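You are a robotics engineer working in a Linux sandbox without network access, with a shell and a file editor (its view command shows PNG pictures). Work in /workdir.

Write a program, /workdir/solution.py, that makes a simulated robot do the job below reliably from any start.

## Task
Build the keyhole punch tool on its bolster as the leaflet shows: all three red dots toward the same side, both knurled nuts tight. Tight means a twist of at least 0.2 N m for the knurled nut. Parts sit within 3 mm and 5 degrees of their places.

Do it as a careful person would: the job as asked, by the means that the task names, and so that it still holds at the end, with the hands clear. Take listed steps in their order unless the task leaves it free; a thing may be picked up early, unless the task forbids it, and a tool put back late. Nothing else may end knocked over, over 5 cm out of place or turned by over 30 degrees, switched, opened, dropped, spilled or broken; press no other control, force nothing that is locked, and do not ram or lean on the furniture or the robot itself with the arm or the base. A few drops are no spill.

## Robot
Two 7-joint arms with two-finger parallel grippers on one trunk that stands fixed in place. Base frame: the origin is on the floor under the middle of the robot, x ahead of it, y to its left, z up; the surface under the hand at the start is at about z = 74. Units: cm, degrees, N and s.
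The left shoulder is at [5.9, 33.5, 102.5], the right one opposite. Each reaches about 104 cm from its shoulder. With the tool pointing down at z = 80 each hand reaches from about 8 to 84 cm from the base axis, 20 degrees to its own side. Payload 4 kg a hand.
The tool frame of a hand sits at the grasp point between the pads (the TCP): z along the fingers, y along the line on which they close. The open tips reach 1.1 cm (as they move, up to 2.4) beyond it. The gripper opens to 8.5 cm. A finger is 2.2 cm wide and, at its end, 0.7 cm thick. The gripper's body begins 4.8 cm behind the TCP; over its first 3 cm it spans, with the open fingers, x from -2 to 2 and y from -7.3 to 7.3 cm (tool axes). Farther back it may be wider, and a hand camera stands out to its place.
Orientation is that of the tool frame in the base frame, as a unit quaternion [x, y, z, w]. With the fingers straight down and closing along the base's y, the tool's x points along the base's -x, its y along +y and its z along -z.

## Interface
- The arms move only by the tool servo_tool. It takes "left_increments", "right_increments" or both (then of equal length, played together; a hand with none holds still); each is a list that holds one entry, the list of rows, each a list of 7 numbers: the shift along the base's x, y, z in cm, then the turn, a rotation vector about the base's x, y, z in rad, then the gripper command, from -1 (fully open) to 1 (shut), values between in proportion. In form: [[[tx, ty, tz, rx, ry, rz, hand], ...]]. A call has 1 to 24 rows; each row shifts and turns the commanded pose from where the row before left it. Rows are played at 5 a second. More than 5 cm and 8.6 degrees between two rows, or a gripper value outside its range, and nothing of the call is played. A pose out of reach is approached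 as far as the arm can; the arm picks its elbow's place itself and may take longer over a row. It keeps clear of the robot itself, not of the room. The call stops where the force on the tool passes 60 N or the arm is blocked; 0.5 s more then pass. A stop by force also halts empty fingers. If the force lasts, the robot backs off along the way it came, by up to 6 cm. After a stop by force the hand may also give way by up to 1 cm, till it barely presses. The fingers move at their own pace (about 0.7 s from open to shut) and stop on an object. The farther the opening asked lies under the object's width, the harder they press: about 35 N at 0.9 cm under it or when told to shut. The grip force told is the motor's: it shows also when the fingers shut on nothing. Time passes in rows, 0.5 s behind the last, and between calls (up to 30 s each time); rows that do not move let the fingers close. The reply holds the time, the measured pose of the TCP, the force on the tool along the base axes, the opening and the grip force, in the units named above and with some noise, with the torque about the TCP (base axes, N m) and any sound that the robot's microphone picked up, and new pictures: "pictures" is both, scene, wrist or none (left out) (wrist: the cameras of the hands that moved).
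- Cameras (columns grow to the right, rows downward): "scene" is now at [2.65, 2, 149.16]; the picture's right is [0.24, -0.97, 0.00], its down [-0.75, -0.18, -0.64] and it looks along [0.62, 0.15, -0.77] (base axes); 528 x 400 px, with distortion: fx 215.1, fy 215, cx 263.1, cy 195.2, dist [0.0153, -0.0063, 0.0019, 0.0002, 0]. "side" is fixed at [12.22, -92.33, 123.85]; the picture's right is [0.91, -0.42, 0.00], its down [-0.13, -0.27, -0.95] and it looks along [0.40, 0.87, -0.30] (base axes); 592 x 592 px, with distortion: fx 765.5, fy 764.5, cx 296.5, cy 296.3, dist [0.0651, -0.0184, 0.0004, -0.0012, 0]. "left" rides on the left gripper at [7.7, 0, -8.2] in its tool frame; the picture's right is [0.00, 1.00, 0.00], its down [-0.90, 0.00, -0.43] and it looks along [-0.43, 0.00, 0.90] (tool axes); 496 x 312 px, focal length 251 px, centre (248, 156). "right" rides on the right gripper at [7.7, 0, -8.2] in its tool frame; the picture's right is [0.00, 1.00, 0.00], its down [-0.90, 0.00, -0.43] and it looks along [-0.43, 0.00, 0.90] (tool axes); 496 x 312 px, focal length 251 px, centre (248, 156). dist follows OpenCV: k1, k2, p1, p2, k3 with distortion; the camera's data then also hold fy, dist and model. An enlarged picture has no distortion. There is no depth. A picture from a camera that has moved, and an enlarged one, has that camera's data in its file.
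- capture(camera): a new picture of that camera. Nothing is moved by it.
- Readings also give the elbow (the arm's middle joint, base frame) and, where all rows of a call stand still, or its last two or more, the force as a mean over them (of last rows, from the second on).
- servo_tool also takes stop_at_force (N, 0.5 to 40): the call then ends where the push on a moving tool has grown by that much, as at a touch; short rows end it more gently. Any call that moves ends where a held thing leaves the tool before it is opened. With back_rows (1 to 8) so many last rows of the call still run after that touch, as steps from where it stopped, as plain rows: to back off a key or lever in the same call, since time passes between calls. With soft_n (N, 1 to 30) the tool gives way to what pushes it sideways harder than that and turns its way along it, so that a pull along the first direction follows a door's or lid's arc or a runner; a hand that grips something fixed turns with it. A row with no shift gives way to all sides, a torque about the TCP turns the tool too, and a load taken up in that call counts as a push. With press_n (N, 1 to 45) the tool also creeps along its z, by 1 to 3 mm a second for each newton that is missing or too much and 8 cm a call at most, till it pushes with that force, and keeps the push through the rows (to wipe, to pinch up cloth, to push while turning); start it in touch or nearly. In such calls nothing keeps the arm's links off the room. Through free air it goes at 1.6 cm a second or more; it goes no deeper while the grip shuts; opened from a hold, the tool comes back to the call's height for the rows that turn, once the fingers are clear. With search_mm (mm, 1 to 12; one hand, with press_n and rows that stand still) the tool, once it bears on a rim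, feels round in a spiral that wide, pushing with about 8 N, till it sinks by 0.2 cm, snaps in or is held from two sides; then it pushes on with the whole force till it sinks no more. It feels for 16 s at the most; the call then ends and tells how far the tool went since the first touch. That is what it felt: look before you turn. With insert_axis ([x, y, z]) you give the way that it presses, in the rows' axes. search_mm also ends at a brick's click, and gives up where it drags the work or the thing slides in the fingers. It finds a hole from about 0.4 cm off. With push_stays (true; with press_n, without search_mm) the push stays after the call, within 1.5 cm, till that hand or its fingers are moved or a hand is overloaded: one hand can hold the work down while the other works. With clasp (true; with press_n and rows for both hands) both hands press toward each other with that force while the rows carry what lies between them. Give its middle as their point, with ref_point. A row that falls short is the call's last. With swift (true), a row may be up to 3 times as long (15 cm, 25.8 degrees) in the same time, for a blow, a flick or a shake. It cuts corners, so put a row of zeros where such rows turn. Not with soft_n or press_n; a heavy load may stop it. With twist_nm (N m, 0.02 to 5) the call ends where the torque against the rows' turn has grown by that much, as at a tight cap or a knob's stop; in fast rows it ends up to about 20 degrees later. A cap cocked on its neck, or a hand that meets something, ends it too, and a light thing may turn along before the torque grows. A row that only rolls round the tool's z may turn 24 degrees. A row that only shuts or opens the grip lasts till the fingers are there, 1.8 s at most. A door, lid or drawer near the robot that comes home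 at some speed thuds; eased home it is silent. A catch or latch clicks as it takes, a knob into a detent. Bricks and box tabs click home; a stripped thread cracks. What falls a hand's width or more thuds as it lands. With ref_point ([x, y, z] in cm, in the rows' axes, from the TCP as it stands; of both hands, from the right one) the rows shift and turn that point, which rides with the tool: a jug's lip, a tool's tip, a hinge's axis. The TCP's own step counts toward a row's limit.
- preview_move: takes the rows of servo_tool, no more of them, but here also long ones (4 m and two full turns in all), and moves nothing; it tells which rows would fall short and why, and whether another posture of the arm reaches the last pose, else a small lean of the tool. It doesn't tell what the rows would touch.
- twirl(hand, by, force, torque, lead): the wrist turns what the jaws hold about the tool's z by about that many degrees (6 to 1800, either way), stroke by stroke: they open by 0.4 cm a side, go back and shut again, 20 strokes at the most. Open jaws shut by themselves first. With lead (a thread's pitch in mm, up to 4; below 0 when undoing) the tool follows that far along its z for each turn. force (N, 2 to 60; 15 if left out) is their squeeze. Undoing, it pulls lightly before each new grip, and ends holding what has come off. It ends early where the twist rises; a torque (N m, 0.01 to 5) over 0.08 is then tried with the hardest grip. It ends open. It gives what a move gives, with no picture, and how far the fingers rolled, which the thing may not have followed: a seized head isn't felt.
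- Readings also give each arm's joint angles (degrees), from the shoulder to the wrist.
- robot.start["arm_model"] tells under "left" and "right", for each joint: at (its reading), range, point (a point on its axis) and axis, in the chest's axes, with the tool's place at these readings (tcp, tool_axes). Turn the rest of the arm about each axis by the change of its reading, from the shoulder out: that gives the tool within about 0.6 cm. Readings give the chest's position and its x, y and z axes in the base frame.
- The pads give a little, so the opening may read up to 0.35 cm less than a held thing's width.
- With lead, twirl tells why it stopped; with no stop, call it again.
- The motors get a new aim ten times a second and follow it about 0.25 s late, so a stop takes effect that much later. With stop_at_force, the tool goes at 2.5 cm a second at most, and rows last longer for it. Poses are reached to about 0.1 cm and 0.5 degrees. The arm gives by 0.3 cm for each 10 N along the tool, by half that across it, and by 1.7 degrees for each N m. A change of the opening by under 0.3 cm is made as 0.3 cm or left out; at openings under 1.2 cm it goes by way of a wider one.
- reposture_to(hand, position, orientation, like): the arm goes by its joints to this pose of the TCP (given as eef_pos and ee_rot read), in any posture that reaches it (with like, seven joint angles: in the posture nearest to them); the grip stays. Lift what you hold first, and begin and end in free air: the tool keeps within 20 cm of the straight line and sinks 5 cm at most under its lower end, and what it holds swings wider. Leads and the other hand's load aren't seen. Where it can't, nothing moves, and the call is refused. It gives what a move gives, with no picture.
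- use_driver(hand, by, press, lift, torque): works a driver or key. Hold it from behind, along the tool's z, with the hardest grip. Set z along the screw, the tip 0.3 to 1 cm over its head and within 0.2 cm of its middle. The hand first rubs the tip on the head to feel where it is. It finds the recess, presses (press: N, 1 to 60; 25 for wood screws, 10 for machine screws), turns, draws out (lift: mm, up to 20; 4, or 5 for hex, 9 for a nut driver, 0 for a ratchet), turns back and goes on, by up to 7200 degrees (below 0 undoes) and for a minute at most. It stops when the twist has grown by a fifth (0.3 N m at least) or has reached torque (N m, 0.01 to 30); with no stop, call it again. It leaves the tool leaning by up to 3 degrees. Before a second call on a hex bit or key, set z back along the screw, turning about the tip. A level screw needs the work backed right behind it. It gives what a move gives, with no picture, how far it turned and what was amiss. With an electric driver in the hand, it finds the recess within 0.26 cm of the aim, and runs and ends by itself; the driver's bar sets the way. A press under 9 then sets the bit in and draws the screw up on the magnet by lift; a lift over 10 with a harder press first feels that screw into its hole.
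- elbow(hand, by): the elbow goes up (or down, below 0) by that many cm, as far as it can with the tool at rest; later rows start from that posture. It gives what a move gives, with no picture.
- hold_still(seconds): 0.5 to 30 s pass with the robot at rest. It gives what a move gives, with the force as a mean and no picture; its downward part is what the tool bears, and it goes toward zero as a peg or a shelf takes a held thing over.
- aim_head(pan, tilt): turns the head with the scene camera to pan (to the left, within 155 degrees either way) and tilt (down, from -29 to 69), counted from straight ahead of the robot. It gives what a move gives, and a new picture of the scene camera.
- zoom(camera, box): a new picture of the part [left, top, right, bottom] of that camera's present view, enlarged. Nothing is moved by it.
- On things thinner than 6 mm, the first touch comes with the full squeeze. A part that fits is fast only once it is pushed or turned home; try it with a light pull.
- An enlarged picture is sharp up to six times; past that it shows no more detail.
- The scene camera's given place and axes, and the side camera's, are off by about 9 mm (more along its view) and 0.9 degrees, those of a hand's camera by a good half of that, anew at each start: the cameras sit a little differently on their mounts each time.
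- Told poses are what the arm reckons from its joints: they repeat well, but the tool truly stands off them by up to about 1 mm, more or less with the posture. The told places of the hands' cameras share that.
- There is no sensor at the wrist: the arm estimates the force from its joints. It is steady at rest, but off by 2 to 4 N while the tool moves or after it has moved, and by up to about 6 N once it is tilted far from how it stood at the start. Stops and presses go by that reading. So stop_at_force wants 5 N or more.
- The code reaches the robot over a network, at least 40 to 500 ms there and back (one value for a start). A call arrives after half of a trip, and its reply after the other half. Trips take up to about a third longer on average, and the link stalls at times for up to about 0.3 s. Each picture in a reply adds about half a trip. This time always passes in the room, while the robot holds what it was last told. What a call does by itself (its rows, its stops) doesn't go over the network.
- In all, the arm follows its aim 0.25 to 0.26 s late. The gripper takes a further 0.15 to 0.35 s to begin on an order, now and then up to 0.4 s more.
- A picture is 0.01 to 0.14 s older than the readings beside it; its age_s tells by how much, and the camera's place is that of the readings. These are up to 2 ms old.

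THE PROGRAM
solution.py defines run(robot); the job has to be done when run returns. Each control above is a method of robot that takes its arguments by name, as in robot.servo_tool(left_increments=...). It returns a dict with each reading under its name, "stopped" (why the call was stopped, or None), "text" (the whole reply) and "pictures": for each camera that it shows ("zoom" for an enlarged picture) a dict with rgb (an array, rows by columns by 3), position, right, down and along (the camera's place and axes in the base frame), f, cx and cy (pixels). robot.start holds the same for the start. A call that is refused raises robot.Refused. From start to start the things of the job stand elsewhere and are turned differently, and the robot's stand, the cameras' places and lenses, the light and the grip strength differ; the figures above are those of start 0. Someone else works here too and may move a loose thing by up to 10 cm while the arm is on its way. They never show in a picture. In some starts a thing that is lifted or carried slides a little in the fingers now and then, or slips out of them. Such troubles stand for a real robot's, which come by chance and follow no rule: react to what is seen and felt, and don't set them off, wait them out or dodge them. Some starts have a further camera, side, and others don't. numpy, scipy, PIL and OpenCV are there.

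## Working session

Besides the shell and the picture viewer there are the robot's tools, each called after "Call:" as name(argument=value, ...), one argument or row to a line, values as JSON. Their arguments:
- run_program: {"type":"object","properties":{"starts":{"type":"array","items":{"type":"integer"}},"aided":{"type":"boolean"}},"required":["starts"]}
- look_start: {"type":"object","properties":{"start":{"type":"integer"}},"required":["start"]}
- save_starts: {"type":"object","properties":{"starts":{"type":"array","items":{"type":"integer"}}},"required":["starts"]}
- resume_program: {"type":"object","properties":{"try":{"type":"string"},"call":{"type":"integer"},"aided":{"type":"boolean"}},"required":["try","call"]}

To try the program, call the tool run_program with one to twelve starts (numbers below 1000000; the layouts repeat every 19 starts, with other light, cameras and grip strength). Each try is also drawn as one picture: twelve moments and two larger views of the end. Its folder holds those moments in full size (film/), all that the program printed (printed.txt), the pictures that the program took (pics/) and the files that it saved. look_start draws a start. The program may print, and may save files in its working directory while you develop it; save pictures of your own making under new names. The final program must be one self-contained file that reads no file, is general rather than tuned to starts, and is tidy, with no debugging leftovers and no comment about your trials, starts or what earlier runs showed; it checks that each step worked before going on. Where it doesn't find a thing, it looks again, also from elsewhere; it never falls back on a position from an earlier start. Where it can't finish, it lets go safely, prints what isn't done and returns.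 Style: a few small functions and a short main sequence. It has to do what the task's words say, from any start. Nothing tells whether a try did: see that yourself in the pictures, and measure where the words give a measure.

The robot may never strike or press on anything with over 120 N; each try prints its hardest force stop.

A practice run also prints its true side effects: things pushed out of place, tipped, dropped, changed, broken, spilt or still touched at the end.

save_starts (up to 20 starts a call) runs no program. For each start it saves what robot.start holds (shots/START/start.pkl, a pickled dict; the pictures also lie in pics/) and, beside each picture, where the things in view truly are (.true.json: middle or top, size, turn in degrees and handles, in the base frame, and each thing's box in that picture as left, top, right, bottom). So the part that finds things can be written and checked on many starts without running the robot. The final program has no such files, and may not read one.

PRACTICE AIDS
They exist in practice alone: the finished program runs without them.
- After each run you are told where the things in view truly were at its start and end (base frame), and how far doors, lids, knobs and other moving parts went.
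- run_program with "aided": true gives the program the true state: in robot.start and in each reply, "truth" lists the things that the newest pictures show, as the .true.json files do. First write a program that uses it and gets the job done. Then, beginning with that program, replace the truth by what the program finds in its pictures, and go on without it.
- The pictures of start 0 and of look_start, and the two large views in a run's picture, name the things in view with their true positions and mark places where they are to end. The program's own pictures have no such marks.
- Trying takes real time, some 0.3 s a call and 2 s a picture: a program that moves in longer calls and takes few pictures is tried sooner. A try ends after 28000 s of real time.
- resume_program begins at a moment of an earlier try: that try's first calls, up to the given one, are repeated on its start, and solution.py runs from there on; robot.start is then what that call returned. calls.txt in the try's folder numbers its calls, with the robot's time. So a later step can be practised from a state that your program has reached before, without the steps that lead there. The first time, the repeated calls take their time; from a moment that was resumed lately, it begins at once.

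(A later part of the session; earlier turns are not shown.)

```bash
cd /workdir; cat src/a_geom.py src/b_parts.py
```

```text
"""Builds the keyhole punch tool on its bolster, step by step as the leaflet shows.

Lengths are in cm and angles in degrees. A pose is a 4x4 matrix in the base frame. Parts are found
by laying the edges of their models over the pictures, on the bench and again in the fingers.
"""
import itertools
from collections import Counter
from contextlib import suppress
from dataclasses import dataclass, replace
from functools import cached_property, lru_cache, partial
from operator import itemgetter

import cv2
import numpy as np
from scipy import fft, ndimage
from scipy.optimize import least_squares
from scipy.spatial.transform import Rotation

# ---------------------------------------------------------------- poses

X, Y, Z = np.eye(3)
FIRST = itemgetter(0)


def shift(x=0.0, y=0.0, z=0.0):
    pose = np.eye(4)
    pose[:3, 3] = x, y, z
    return pose


def turn(axis, degrees):
    pose = np.eye(4)
    pose[:3, :3] = cv2.Rodrigues(np.radians(degrees) * np.asarray(axis, float))[0]
    return pose


def frame(axes, origin):
    pose = shift(*origin)
    pose[:3, :3] = axes
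    return pose


def nudge(step):
    """The pose for a small step: a shift and a rotation vector."""
    return shift(*step[:3]) @ turn(step[3:], 1)


def inverse(pose):
    return frame(pose[:3, :3].T, -pose[:3, :3].T @ pose[:3, 3])


def apply(pose, points):
    return np.asarray(points) @ pose[:3, :3].T + pose[:3, 3]


def above(pose, height):
    return shift(z=height) @ pose


def upright(pose):
    return pose[2, 2] > 0.75


def length(vectors):
    return np.linalg.norm(vectors, axis=-1)


def unit(vectors):
    return vectors / np.maximum(length(vectors), 1e-9)[..., None]


def rotation_between(a, b):
    return Rotation.from_matrix(b[:3, :3] @ a[:3, :3].T).as_rotvec(degrees=True)


def bearing(vector):
    return np.degrees(np.arctan2(vector[1], vector[0]))


def wrapped(degrees):
    return (degrees + 180) % 360 - 180


# ---------------------------------------------------------------- shapes


def segment(a, b, gap):
    """Rows of a point and a direction along a straight edge."""
    a, b = np.asarray(a, float), np.asarray(b, float)
    count = max(1, int(length(b - a) / gap))
    points = a + (np.arange(count)[:, None] + 0.5) / count * (b - a)
    return np.hstack([points, np.tile(unit(b - a), (count, 1))])


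def slab(start, way, low, high):
    """Where rays enter and leave the space between two parallel planes."""
    way = np.where(abs(way) < 1e-9, 1e-9, way)
    a, b = (low - start) / way, (high - start) / way
    return np.minimum(a, b), np.maximum(a, b)


@dataclass
class Box:
    """An upright block; without height it is a rectangle drawn on a face."""
    dx: float
    dy: float
    z0: float
    z1: float
    x: float = 0.0
    y: float = 0.0

    def edges(self, eye, gap):
        corners = [(self.x + i * self.dx / 2, self.y + j * self.dy / 2)
                   for i, j in ((-1, -1), (1, -1), (1, 1), (-1, 1))]
        lines = [((*corners[i - 1], z), (*corners[i], z)) for i in range(4) for z in sorted({self.z0, self.z1})]
        lines += [((*c, self.z0), (*c, self.z1)) for c in corners if self.z1 > self.z0]
        return np.vstack([segment(a, b, gap) for a, b in lines])

    def crossing(self, start, way, grow):
        half = np.array([self.dx, self.dy]) / 2 + grow
        enter, leave = slab(start[:, :2] - (self.x, self.y), way[:, :2], -half, half)
        return enter.max(1), leave.min(1)

    def side_gap(self, points):
        over = abs(points[..., :2] - (self.x, self.y)) - (self.dx / 2, self.dy / 2)
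        return length(np.maximum(over, 0)) + np.minimum(over.max(-1), 0)


@dataclass
class Rod:
    """An upright cylinder; without height it is a circle drawn on a face."""
    diameter: float
    z0: float
    z1: float
    x: float = 0.0
    y: float = 0.0

    def edges(self, eye, gap):
        radius, middle = self.diameter / 2, np.array([self.x, self.y, 0])
        angle = np.linspace(0, 2 * np.pi, max(10, int(np.pi * self.diameter / gap)), endpoint=False)
        out = np.stack([np.cos(angle), np.sin(angle), 0 * angle], 1)
        rows = [np.hstack([middle + radius * out + z * Z, np.cross(Z, out)]) for z in sorted({self.z0, self.z1})]
        toward = (eye - middle) * (1, 1, 0)
        if self.z1 > self.z0 and length(toward) > 1.2 * radius:
            for sign in (-1, 1):
                spread = sign * np.degrees(np.arccos(radius / length(toward)))
                foot = middle + radius * apply(turn(Z, spread), unit(toward))
                rows.append(segment(foot + self.z0 * Z, foot + self.z1 * Z, gap))
        return np.vstack(rows)

    def crossing(self, start, way, grow):
        start, way = start[:, :2] - (self.x, self.y), way[:, :2]
        a, b = np.maximum((way ** 2).sum(1), 1e-9), (start * way).sum(1)
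        square = b * b - a * ((start ** 2).sum(1) - (self.diameter / 2 + grow) ** 2)
        root = np.sign(square) * np.sqrt(abs(square))
        return (-b - root) / a, (-b + root) / a

    def side_gap(self, points):
        return length(points[..., :2] - (self.x, self.y)) - self.diameter / 2


def hidden(points, eye, solids, pose, grow):
    """Which points lie behind or in the solids, as seen from the eye."""
    start = apply(inverse(pose), points)
    way = apply(inverse(pose), eye) - start
    behind = np.zeros(len(points), bool)
    for solid in solids:
        enter, leave = solid.crossing(start, way, grow)
        low, high = slab(start[:, 2], way[:, 2], solid.z0 - grow, solid.z1 + grow)
        behind |= np.maximum(np.maximum(enter, low), 0) < np.minimum(np.minimum(leave, high), 1)
    return behind


def gap_to(points, solids, pose):
    """How far each point is from the solids; below zero inside."""
    local = apply(inverse(pose), points)
    gaps = []
    for solid in solids:
        side, rise = solid.side_gap(local), np.maximum(solid.z0 - local[..., 2], local[..., 2] - solid.z1)
        gaps.append(np.hypot(np.maximum(side, 0), np.maximum(rise, 0)) + np.minimum(np.maximum(side, rise), 0))
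    return np.min(gaps, 0)


# ---------------------------------------------------------------- the kit

BENCH = 74.0
BOTH = (-1, 1)
ROUND = 0


def circles(diameter, z, xs=(0,), ys=(0,)):
    return [Rod(diameter, z, z, x, y) for x in xs for y in ys]


def pair(offset):
    return -offset, offset


@dataclass(eq=False)
class Kind:
    """The model of a part, with its origin in the middle of its foot."""
    name: str
    solids: list
    marks: list
    face: float          # height of the top face by which it is recognised
    period: int          # the turn after which it looks the same again
    colour: str = "grey"
    dot: float = 0.0     # y of its red dot
    tumbles: tuple = ()  # the angles by which it may come to rest tipped over

    @cached_property
    def height(self):
        return max(shape.z1 for shape in self.solids + self.marks)

    @cached_property
    def hull(self):
        return np.vstack([solid.edges(100 * X, 0.7)[:, :3] for solid in self.solids])

    @cached_property
    def radius(self):
        return length(self.hull[:, :2]).max()

    @property
    def size(self):
        """How far it may reach out from its middle, however it lies."""
        return max(self.radius, self.height / 2)


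@dataclass(eq=False)
class Thing:
    kind: Kind
    pose: np.ndarray
    seat: "Seat" = None  # once it is fitted

    @property
    def place(self):
        return self.pose[:3, 3]


PINS = [Rod(0.6, 2.8, 3.58, x, y) for x in pair(5.2) for y in pair(2.8)]
BOLSTER = Kind("bolster", [Box(22, 11, 0, 2.8)] + PINS,
               [Box(2.63, 3.43, 2.8, 2.8)] + circles(2.22, 2.8, pair(3.2)) + circles(1.6, 2.8, pair(8.2))
               + circles(1.0, 2.8, ys=[-4.2]), 2.8, 360, dot=-4.2)
TRAY = Kind("tray", [Box(23.2, 21.6, 0, 2.8)],
            [Box(1.5, 2.3, 2.8, 2.8, 2.9, 7.2)] + circles(1.08, 2.8, [8.7], [0, 7.2]), 2.8, 360)
LEAFLET = Kind("leaflet", [Box(42.4, 30.3, -12, 0.3, 0, 15.15)], [], 0.3, 360)
LEAFLET_SLOPE = 60
KEY_DIE = Kind("keyhole die", [Box(2.6, 3.4, 0, 2.2)],
               circles(0.56, 2.2, ys=[-1.3]) + circles(0.7, 2.2, ys=[0.3]) + [Box(0.35, 0.84, 2.2, 2.2, 0, -0.42)],
               2.2, 360, dot=-1.3, tumbles=(90, 180))
ROUND_DIE = Kind("round die", [Rod(2.18, 0.15, 2.18)], circles(0.64, 2.2), 2.2, ROUND, tumbles=(90,))
GUIDE = Kind("stock guide", [Box(1.2, 8, 0, 1.1)], circles(0.64, 1.1, ys=pair(2.8)), 1.1, 180, "brass", tumbles=(90,))
PILLAR = Kind("guide pillar", [Rod(1.6, 0.25, 9.1)], circles(1.2, 9.4), 9.4, ROUND, tumbles=(90,))
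STRIPPER = Kind("stripper plate", [Box(20, 5.2, 0, 0.8)],
                [Box(0.97, 1.96, 0.8, 0.8)] + circles(1.64, 0.8, pair(8.2)) + circles(0.74, 0.8, pair(3.2)), 0.8, 180)
SPRING = Kind("die spring", [Rod(2.79, 0.06, 2.96)], circles(1.74, 3), 3, ROUND, "blue", tumbles=(90,))
PUNCH_PLATE = Kind("punch plate", [Box(20, 4.4, 0, 0.9)] + [Rod(0.6, 0.9, 3.75, x) for x in pair(5.2)],
                   [Box(1.42, 2.22, 0.9, 0.9)] + circles(1.64, 0.9, pair(8.2)) + circles(1.0, 0.9, pair(3.2))
                   + circles(0.4, 3.9, pair(5.2)), 0.9, 180)
KEY_PUNCH = Kind("keyhole punch", [Box(1.97, 2.76, 4.23, 4.97), Box(1.4, 2.2, 2, 4.23), Rod(0.66, 0, 2, 0, 0.3),
                                   Box(0.3, 0.9, 0, 2, 0, -0.37)], circles(0.72, 5, ys=[-0.9]),
                 5, 360, dot=-0.9, tumbles=(83,))
ROUND_PUNCH = Kind("round punch", [Rod(1.42, 4.1, 4.98), Rod(1, 1.96, 4.1), Rod(0.6, 0, 1.96)], [],
                   5, ROUND, tumbles=(84,))
SHANK_PLATE = Kind("shank plate", [Box(12.8, 4.4, 0, 0.8), Rod(2.46, 0.8, 3.67)],
                   circles(0.7, 0.8, pair(5.2)) + circles(2.24, 3.8), 0.8, 180)
NUT = Kind("knurled nut", [Rod(2.44, 0.3, 1.28)], circles(0.7, 1.3), 1.3, ROUND, tumbles=(90,))


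@dataclass
class Hold:
    """Where the fingers take a part: its width there, and a frame between their tips with y on their closing line."""
    width: float
    tips: np.ndarray


def hold(width, z, yaw=0, y=0):
    return Hold(width, shift(0, y, z) @ turn(Z, yaw))


HOLDS = {
    KEY_DIE: [hold(3.4, 1.5), hold(2.6, 1.5, 90)],
    ROUND_DIE: [hold(2.2, 1.5)],
    GUIDE: [hold(1.2, 0.2, 90, y) for y in pair(2.6)],
    PILLAR: [hold(1.6, 6.8)],
    STRIPPER: [hold(5.2, 0.15)],
    SPRING: [hold(2.8, 1.0)],
    PUNCH_PLATE: [hold(4.4, 0.15)],
    KEY_PUNCH: [hold(2.8, 4.28), hold(2.0, 4.28, 90)],
    ROUND_PUNCH: [hold(1.5, 4.28)],
    SHANK_PLATE: [hold(4.4, 0.15)] + [hold(2.46, 1.8, yaw) for yaw in range(0, 180, 45)],
    NUT: [hold(2.46, 0.35)],
}


def holds(kind, pose):
    """The ways to take the part as it rests; a tumbled one is taken across either of its level axes."""
    if upright(pose):
        return HOLDS[kind]
    size, steepest = [*np.ptp(kind.hull, axis=0)[:2], kind.height], np.argmax(abs(pose[2, :3]))
    up, found = np.eye(3)[steepest] * np.sign(pose[2, steepest]), []
    for index, across in enumerate((X, Y, Z)):
        near_top = max(HOLDS[kind][0].tips[2, 3] + 0.37, min(1.7, kind.height))
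        tips = (kind.height / 2 if 2 in (index, steepest) else near_top) * Z - (size[steepest] / 2 - 0.22) * up
        if index != steepest and size[index] < 8.1:
            found.append(Hold(size[index], frame(np.transpose([np.cross(across, up), across, up]), tips)))
    return found


def resting(kind, pose, spot):
    """The part turned as in pose, lying with its middle over the spot."""
    middle, lowest = apply(pose, kind.height / 2 * Z), apply(pose, np.vstack([kind.hull, [0, 0, 0]]))[:, 2].min()
    return shift(*(spot - np.r_[middle[:2], lowest])) @ pose


def tipped(kind, angles):
    """The part tipped by these angles onto each of its different sides."""
    return [turn(Y, angle) @ turn(Z, side) for angle in angles
            for side in (range(0, 360, 90) if kind.dot and 0 < angle < 180 else [0])]


@dataclass(eq=False)
class Seat:
    """A part's place on the bolster, and how far it slides into or over others to get there."""
    kind: Kind
    x: float
    z: float
    depth: float


THREAD, PITCH = 0.45, 0.1
STEPS = [Seat(kind, x, z, depth) for kind, xs, z, depth in (
    (KEY_DIE, [0], 1.4, 1.4), (ROUND_DIE, pair(3.2), 1.4, 1.4), (GUIDE, pair(5.2), 2.8, 0.92),
    (PILLAR, pair(8.2), 0.4, 2.4), (STRIPPER, [0], 3.9, 5.9), (SPRING, pair(8.2), 4.7, 5.1),
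    (PUNCH_PLATE, [0], 7.7, 2.1), (KEY_PUNCH, [0], 4.4, 4.2), (ROUND_PUNCH, pair(3.2), 4.4, 4.2),
    (SHANK_PLATE, [0], 9.4, 2.2), (NUT, pair(5.2), 10.2 + THREAD, 1.4 - THREAD)) for x in xs]
TRAY_HOLES = {PILLAR: [(-8.7, 7.2), (-2.9, 7.2)], KEY_PUNCH: [(2.9, 7.2)], ROUND_PUNCH: [(8.7, 0), (8.7, 7.2)]}
```

```bash
cd /workdir; cat src/c_vision.py src/d_arm.py
```

```text
# ---------------------------------------------------------------- seeing

LEVEL = (1, 1, 0.05, 0.2, 0.2, 5)  # how far a guess may be off, in shift and turn, for a part that rests level
ASKEW = (1, 1, 1, 12, 12, 12)      # the same for a part that may lean on something
SURE = 0.5                         # the share of its edges that has to be seen to be sure of a part


def slopes(image, blur):
    smooth = cv2.GaussianBlur(image, (0, 0), blur)
    return cv2.Sobel(smooth, cv2.CV_32F, 1, 0, scale=1 / 8), cv2.Sobel(smooth, cv2.CV_32F, 0, 1, scale=1 / 8)


def sample(image, pixels):
    return cv2.remap(image, pixels.astype(np.float32), None, cv2.INTER_LINEAR, borderMode=cv2.BORDER_REPLICATE)


class View:
    """A picture with its camera's pose, as told and as corrected, and what may stand in its way."""

    def __init__(self, picture, told, error, blinds=(), shrink=1):
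        self.told, self.pose, self.blinds = told, told @ error, list(blinds)
        image = picture["rgb"].astype(np.float32) / 255
        image = cv2.resize(image, None, fx=1 / shrink, fy=1 / shrink, interpolation=cv2.INTER_AREA)
        self.focal, self.centre = picture["f"] / shrink, np.array([picture["cx"], picture["cy"]]) / shrink - 0.5
        self.lab = cv2.cvtColor(image, cv2.COLOR_RGB2Lab) * np.float32([1, 1.5, 1.5])
        self.size = np.array(self.lab.shape[1::-1])
        self.slopes = slopes(self.lab, 0.9)
        self.grain = max(0.12, np.percentile(np.hypot(*map(length, self.slopes)), 30))

    @property
    def eye(self):
        return self.pose[:3, 3]

    def project(self, points, camera=None):
        local = apply(inverse(self.pose if camera is None else camera), points)
        return local[..., :2] / np.maximum(local[..., 2:], 1e-3) * self.focal + self.centre

    def margin(self, pixels):
        return np.minimum(pixels, self.size - 1 - pixels).min(-1)

    def scale(self, point):
        """Pixels per cm at this point."""
        return self.focal / max(1.0, apply(inverse(self.pose), point)[2])

    def sees(self, points, others=()):
        seen = self.margin(self.project(points)) > 3
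        for thing in self.blinds + list(others):
            seen[seen] = ~hidden(points[seen], self.eye, thing.kind.solids, thing.pose, 0.04)
        return seen

    def colours(self, points):
        return sample(self.lab, self.project(points)[None])[0] / (1, 1.5, 1.5)


def outline(kind, pose, eye, gap):
    """The model's edges that face the eye, in the model's frame."""
    local = apply(inverse(pose), eye)
    edges = np.vstack([shape.edges(local, gap) for shape in kind.solids + kind.marks])
    return edges[~hidden(edges[:, :3], local, kind.solids, np.eye(4), -0.01)]


def edge_map(views, centre, cells, cell):
    """The edges seen on a level plane, as complex numbers at twice their normal's angle."""
    steps = (np.arange(cells) - cells // 2) * cell
    grid = centre + np.stack([*np.meshgrid(steps, steps), np.zeros((cells, cells))], -1)
    edges, best = np.zeros((cells, cells), np.complex64), np.full((cells, cells), 2.0)
    for view in views:
        pixels = view.project(grid)
        margin = view.margin(pixels)
        if not (margin > best).any():
            continue
        span = max(1.0, view.scale(centre) * cell)
        gx, gy = slopes(sample(cv2.GaussianBlur(view.lab, (0, 0), 0.4 * span), pixels), 0.9)
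        slope = gx + 1j * gy
        value = (slope ** 2).sum(-1) / ((abs(slope) ** 2).sum(-1) + (2.5 * view.grain) ** 2)
        edges[margin > best] = value[margin > best]
        best = np.maximum(best, margin)
    return edges


def scan(views, kind, pose, radius, turns, cell, count=1):
    """The likeliest poses of a part that is shifted by up to radius and turned by up to turns from pose."""
    eye = views[0].eye
    middle = apply(pose, kind.height / 2 * Z)
    level = np.median(apply(pose, [kind.face * Z] if upright(pose) else outline(kind, pose, eye, cell)[:, :3])[:, 2])
    centre = np.array([*middle[:2], level])
    band = 1.5 * cell * (eye[2] - level) / radius
    cells = cv2.getOptimalDFTSize(int(2 * (radius + kind.radius + min(band, kind.height) + 0.5) / cell)
                                  + int((not upright(pose)) * kind.height / cell))
    spectrum = fft.fft2(edge_map(views, centre, cells, cell))
    period = kind.period if abs(pose[2, 2]) > 0.9 else 360
    turns = min(turns, period / 2)
    extent = length((apply(pose, kind.hull) - centre)[:, :2]).max()
    half = int(np.radians(turns) * extent / cell / 2 + 0.5)
    poses = [shift(*centre) @ turn(Z, angle) @ shift(*-centre) @ pose
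             for angle in np.arange(-half, half + 1) * turns / (half + 0.5)]
    best, which = np.full((cells, cells), -1.0, np.float32), np.zeros((cells, cells), int)
    for index, turned in enumerate(poses):
        edges = outline(kind, turned, eye, cell)
        edges = edges[abs(apply(turned, edges[:, :3])[:, 2] - level) < band]
        rays = apply(turned, [edges[:, :3], edges[:, :3] + 0.01 * edges[:, 3:]]) - eye
        spots, ahead = ((eye + rays * (level - eye[2]) / rays[..., 2:] - centre) / cell) @ [1, 1j, 0]
        stencil = np.zeros((cells, cells), np.complex64)
        np.add.at(stencil, (np.rint(spots.imag).astype(int) % cells, np.rint(spots.real).astype(int) % cells),
                  -np.exp(2j * np.angle(ahead - spots)) / max(1, len(spots)))
        match = fft.ifft2(spectrum * fft.fft2(stencil).conj()).real
        which[match > best] = index
        best = np.maximum(best, match)
    rows, columns = np.nonzero(best == ndimage.maximum_filter(best, 7))
    offsets = (np.stack([columns, rows], 1) - cells // 2) * cell
    order = [i for i in np.argsort(-best[rows, columns]) if abs(offsets[i]).max() <= radius]
    return [shift(*offsets[i]) @ poses[which[rows[i], columns[i]]] for i in order[:count]]


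class Trace:
    """The edges of a picture that lie within reach (pixels) of each visible point of a model's outline."""

    def __init__(self, view, camera, kind, pose, others, reach):
        self.view = view
        pose = view.pose @ inverse(camera) @ pose
        edges = outline(kind, pose, view.eye, max(3 / view.scale(pose[:3, 3]), kind.radius / 50))
        self.in_frame = (view.margin(view.project(apply(pose, edges[:, :3]))) > 0).sum()
        edges = edges[view.sees(apply(pose, edges[:, :3]), others)]
        self.points = edges[:, :3]
        self.pixels = view.project(apply(pose, self.points))
        along = unit(view.project(apply(pose, self.points + 0.01 * edges[:, 3:])) - self.pixels)
        self.normals = along[:, ::-1] * (1, -1)
        steps = np.arange(-reach - 1.0, reach + 2.0)
        strength = np.zeros((len(edges), len(steps)))
        if len(edges):
            gx, gy = (sample(g, self.pixels[:, None] + steps[:, None] * self.normals[:, None]) for g in view.slopes)
            across, lengthwise = (length(gx * d[:, :1, None] + gy * d[:, 1:, None]) for d in (self.normals, along))
            strength = np.sqrt(np.maximum(across ** 2 - 2 * lengthwise ** 2, 0)) / view.grain
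        a, b, c = strength[:, :-2], strength[:, 1:-1], strength[:, 2:]
        self.offsets = steps[1:-1] + np.clip(0.5 * (a - c) / np.minimum(a - 2 * b + c, -1e-6), -0.5, 0.5)
        self.strength = b * ((b >= a) & (b > c))

    def moved(self, camera, pose):
        return ((self.view.project(apply(pose, self.points), camera) - self.pixels) * self.normals).sum(1)


def fit(sights, spread, reaches=(6, 3), others=(), least=0.0):
    """Finds the step, expected within spread, for which the models of sights(step) lie best on the pictures.

    sights gives (view, camera pose, kind, pose) for each. Also returns the share of the visible edges that
    were found, which is cut down if less than the share least of them is visible.
    """
    spread = np.asarray(spread, float)
    step, found = np.zeros(len(spread)), 0.0
    for reach in reaches:
        traces = [Trace(*sight, others, reach) for sight in sights(step)]
        offsets, strength = (np.vstack([getattr(t, name) for t in traces]) for name in ("offsets", "strength"))
        if len(offsets) < 12:
            return step, 0.0
        effect = np.array([np.concatenate([t.moved(s[1], s[3]) for t, s in zip(traces, sights(step + probe))])
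                           for probe in 1e-4 * np.eye(len(step))]).T / 1e-4
        change, rows = np.zeros(len(step)), np.arange(len(offsets))
        trust = strength ** 2 / (strength ** 2 + 6)
        worth = np.concatenate([np.full(len(t.points), 15 / max(30, len(t.points))) for t in traces])
        for slack in np.geomspace(0.8 * reach, 1.2, 8):
            closeness = 1 / (1 + ((offsets - (effect @ change)[:, None]) / slack) ** 2)
            chosen = rows, np.argmax(trust * strength ** 0.3 * closeness, 1)
            weight = (trust * closeness ** 2)[chosen] * worth
            normal = effect.T @ (effect * weight[:, None]) + np.diag(spread ** -2)
            change = np.linalg.solve(normal, effect.T @ (weight * offsets[chosen]) - step / spread ** 2)
        step = step + change
        found = (trust * closeness)[chosen].sum() / max(len(offsets), least * sum(t.in_frame for t in traces))
    return step, found


def refine(views, kind, pose, spread, reaches=(6, 3), others=(), pivot=None):
    """Fits one part's pose. spread gives the likely shifts and turns in the frame pivot."""
    pivot = shift(*apply(pose, kind.height / 2 * Z)) if pivot is None else pivot
    rest = inverse(pivot) @ pose
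    step, found = fit(lambda s: [(v, v.pose, kind, pivot @ nudge(s) @ rest) for v in views],
                      spread, reaches, others, 0.3)
    return pivot @ nudge(step) @ rest, found


def colour_at(views, points, others=()):
    """The typical colour (L, a, b) of those points that are in sight, or None."""
    shown = [(view, points[view.sees(points, others)]) for view in views]
    colours = [view.colours(seen) for view, seen in shown if len(seen)]
    return np.median(np.vstack(colours), 0) if colours else None


def dot_agrees(views, kind, pose, others=()):
    """From 0 to 1, how well the red dot agrees with the pose: it has to be redder than the place opposite."""
    spot = np.array([[0, 0, 0], [0.1, 0, 0], [-0.1, 0, 0], [0, 0.1, 0], [0, -0.1, 0]])
    facing = [view for view in views if unit(apply(inverse(pose), view.eye) - kind.face * Z)[2] > 0.15]
    here, there = (colour_at(facing, apply(pose, spot + (0, y, kind.face)), others) for y in (kind.dot, -kind.dot))
    if here is None:
        return 0.3 if there is not None and there[1] > 12 else 0.9
    return np.interp(here[1] - (0 if there is None else there[1]), [-10, 3, 12], [0.3, 0.45, 1])


def colour_fits(views, kind, pose, others):
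    hull = apply(pose, kind.hull)
    top = hull[abs(hull[:, 2] - apply(pose, kind.face * Z)[2]) < 0.4] if upright(pose) else hull
    colour = colour_at(views, top + 0.3 * (top.mean(0) - top), others)
    low, high = {"grey": (-20, 8.5), "brass": (14, 99), "blue": (-99, -8)}[kind.colour]
    return colour is not None and low < colour[2] < high


def rough_matches(views, kind, rest, radius, window=20.0):
    """Poses within radius of the pose rest in which the part might be, sought window by window."""
    cell = max(np.clip(0.08 * np.sqrt(kind.radius), 0.1, 0.3), 0.9 / views[0].scale(rest[:3, 3]))
    count = int(np.ceil(radius / window))
    window, poses = radius / count, []
    for x, y in itertools.product(np.linspace(window - radius, radius - window, count), repeat=2):
        top = apply(shift(x, y) @ rest, kind.face * Z)
        near = [view for view in views if view.margin(view.project(top)) > -0.8 * window * view.scale(top)]
        if near:
            poses += scan(near, kind, shift(x, y) @ rest, window + 0.1, 180, cell, 3 + int(window / kind.radius / 5))
    return poses + [pose @ turn(Z, 180) for pose in poses if kind.dot and upright(pose)]


def judge(views, kind, pose, others, reaches=(5, 3), spread=LEVEL):
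    """Fits a part that rests near pose. Returns its pose and, from 0 to 1, how well its edges and its dot agree."""
    pose, share = refine(views, kind, pose, spread, reaches, others)
    return pose, share * (dot_agrees(views, kind, pose, others) if kind.dot else 1)


def best_of(matches):
    return max(matches, key=lambda match: match[1])

# ---------------------------------------------------------------- arms

DOWN = turn(Y, 180)
CAMERA_MOUNT = shift(7.68, 0, -8.12) @ turn(Y, -25.47) @ turn(Z, 90)
FULL_OPENING = 8.54
UPPER_ARM, FOREARM, WRIST_BACK = 42.1, 31.4, 31.0
ARM_REACH = 72.0


class Stuck(Exception):
    """The job cannot be finished."""


class Trouble(Stuck):
    """A step did not work out, and may be tried again."""


def tip_reach(opening):
    """How far the finger tips stand out beyond the TCP."""
    return np.interp(opening, [0, 1.3, 2.6, 4.3, 5.6, 7, 8.5], [2.36, 2.39, 2.34, 2.18, 1.96, 1.62, 1.08])


@lru_cache(maxsize=None)
def gripper(opening, whole=True):
    """The model of a whole hand with its camera, or of its fingers alone, in the tool frame."""
    tip = tip_reach(opening)
    sections = (2.2, 0, 0.75, tip - 3.8, tip), (1.6, 0.75, 1.4, tip - 3.8, tip - 0.55), (3.9, -0.4, 3.8, -4.8, tip - 3.8)
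    fingers = [Box(wide, outer - inner, back, front, 0, side * (opening + inner + outer) / 2)
               for side in BOTH for wide, inner, outer, back, front in sections]
    body = [Box(4, 14.6, -7.8, -4.8), Rod(9, -31, -7.8), Box(16.6, 4, -12.5, -7.4, 2.5)]
    return Kind("hand", fingers + body * whole, [], 0, 360)


def zoom_box(picture_size, pixels):
    """The box, of the picture's shape and within it, that holds the pixels."""
    low, high = np.clip([pixels.min(0), pixels.max(0)], 0, picture_size)
    half = picture_size / 2 * np.clip(((high - low) / picture_size).max(), 1 / 6, 0.98)
    middle = np.clip((low + high) / 2, half + 1, picture_size - half - 1)
    return np.r_[middle - half, middle + half].tolist()


def told_camera(picture):
    axes = np.transpose([picture["right"], picture["down"], picture["along"]])
    return frame(Rotation.from_matrix(axes).as_matrix(), picture["position"])


def wrist_of(pose):
    return pose[:3, 3] - WRIST_BACK * pose[:3, 2]


def lean_and_yaw(pose):
    """Splits a tool pose into its lean from the plumb line, as a rotation vector, and its turn about it."""
    axis = np.cross(-Z, pose[:3, 2])
    lean = unit(axis) * np.degrees(np.arctan2(length(axis), -pose[2, 2]))
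    return lean, bearing(-(turn(lean, -1) @ pose)[:3, 0])


def eased(rows):
    """Shares of a way of so many rows at full speed, with a soft start and end."""
    count = int(np.ceil(rows)) + 2
    speed = np.minimum(1, np.minimum(np.arange(count) + 1, np.arange(count)[::-1] + 0.5) / 2.5)
    if speed.sum() < rows:
        return eased(rows + 1)
    return np.cumsum(speed) / speed.sum()


def line(start, goal, pace=2.5):
    """Poses on the straight way to a near goal, up to pace cm apart."""
    way, spin = (goal - start)[:3, 3], rotation_between(start, goal)
    return [frame((turn(spin, share) @ start)[:3, :3], start[:3, 3] + share * way)
            for share in eased(max(length(way) / pace, length(spin) / 8))]


class Arm:
    def __init__(self, robot, side):
        self.robot, self.side = robot, side
        model = robot.start["arm_model"][side]
        self.shoulder = np.add(robot.start["chest position"], model["point"][1])
        self.roll_sense = np.sign(np.dot(model["axis"][-1], model["tool_axes"][2]))
        self.lens = View(robot.start["pictures"][side], np.eye(4), np.eye(4))
        self.camera_error = np.eye(4)
        self.read(robot.start)
        self.aim, self.opening = self.pose, FULL_OPENING
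        self.load = None  # what the fingers hold, as a thing in the tool frame

    def read(self, reply):
        axes = Rotation.from_quat(reply[self.side + "_ee_rot"]).as_matrix()
        self.pose = frame(axes, reply[self.side + "_eef_pos"])
        self.force = np.array(reply[self.side + "_contact_force"])
        self.torque = np.array(reply[self.side + "_ft_torque"])
        self.width = reply[self.side + "_grip_width"]
        self.joints = reply[self.side + "_joint angles"]

    def roll(self, pose):
        """The wrist's turn for this pose; it cannot pass through 0 or 360."""
        return (lean_and_yaw(pose)[1] - bearing(wrist_of(pose) - self.shoulder)) % 360

    def bend(self, pose):
        """The angle between the forearm and the tool for this pose, with the elbow up."""
        out = wrist_of(pose) - self.shoulder
        drop = np.arccos((FOREARM ** 2 + out @ out - UPPER_ARM ** 2) / (2 * FOREARM * length(out)))
        forearm = apply(turn(unit(np.array([-out[1], out[0], 0])), np.degrees(drop)), unit(out))
        return np.degrees(np.arccos(min(1, forearm @ pose[:3, 2])))

    def play(self, poses, **options):
        """Leads the tool through the poses; tells whether it was stopped on the way."""
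        grip = float(np.clip(1 - 2 * self.opening / FULL_OPENING, -1, 1))
        for first in range(0, len(poses), 24):
            way = [self.aim] + poses[first:first + 24]
            rows = [[*(b - a)[:3, 3].tolist(), *np.radians(rotation_between(a, b)).tolist(), grip]
                    for a, b in zip(way, way[1:])]
            reply = self.robot.servo_tool(**{self.side + "_increments": [rows]}, **options)
            self.read(reply)
            self.aim = way[-1]
            stopped = reply["stopped"] or "out of reach" in reply["text"]
            if stopped or "press_n" in options:
                self.aim = self.pose
            if self.load and (self.width < self.opening + 0.25 or "left the tool" in str(stopped)):
                name, self.load = self.load.kind.name, None
                raise Trouble(f"the {name} slipped out of the fingers")
            if stopped:
                return True
        return False

    def move(self, goal, pace=2.5, **options):
        return self.play(line(self.aim, goal, pace) + [goal] * 2, **options)

    def grip(self, opening):
        self.opening = opening
        self.play([self.aim] * 3)

    def look(self, points, margin=0.5):
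        """An enlarged picture of the points from this hand's camera."""
        around = np.vstack([points + margin * way for way in (X, -X, Y, -Y)])
        pixels = self.lens.project(around, self.pose @ CAMERA_MOUNT @ self.camera_error)
        picture = self.robot.zoom(camera=self.side, box=zoom_box(self.lens.size, pixels))["pictures"]["zoom"]
        self.aim = self.pose = frame((told_camera(picture) @ inverse(CAMERA_MOUNT))[:3, :3], self.pose[:3, 3])
        hand = Thing(gripper(round(self.width + 0.1, 1), False), self.pose)
        return View(picture, self.pose @ CAMERA_MOUNT, self.camera_error, [hand], 1 + (picture["f"] > 800))

    def sweep(self, start, goal):
        """Poses from start to goal: the wrist goes straight and rolls the way round that its joint allows."""
        a, b = (np.r_[wrist_of(p)[:2], p[2, 3], lean_and_yaw(p)[0], self.roll(p)] for p in (start, goal))
        swing = wrapped(bearing(b[:3] - self.shoulder) - bearing(a[:3] - self.shoulder))
        angle = abs(b[6] - a[6] + swing) + 0.5 * abs(swing) + length(b[3:6] - a[3:6])
        poses = []
        for share in eased(max(length((goal - start)[:3, 3]) / 4, angle / 8)):
            now = a + share * (b - a)
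            pose = turn(now[3:6], 1) @ turn(Z, now[6] + bearing(now[:3] - self.shoulder)) @ DOWN
            poses.append(shift(*(now[:2] + WRIST_BACK * pose[:2, 2]), now[2]) @ pose)
        return poses

    def rest_pose(self, roll):
        out = np.sign(self.shoulder[1]) * 5
        return shift(*self.shoulder[:2], BENCH + 37) @ turn(Z, out) @ shift(38) @ turn(Z, roll) @ DOWN

    def unwind(self):
        """Goes to rest beside the bench's work area, elbow up and wrist in the middle of its range."""
        rest = self.rest_pose(180)
        self.read(self.robot.reposture_to(hand=self.side, position=rest[:3, 3].tolist(), like=[-5, 10, 0, 85, 0, 85, 0],
                                          orientation=Rotation.from_matrix(rest[:3, :3]).as_quat().tolist()))
        self.aim = rest
```

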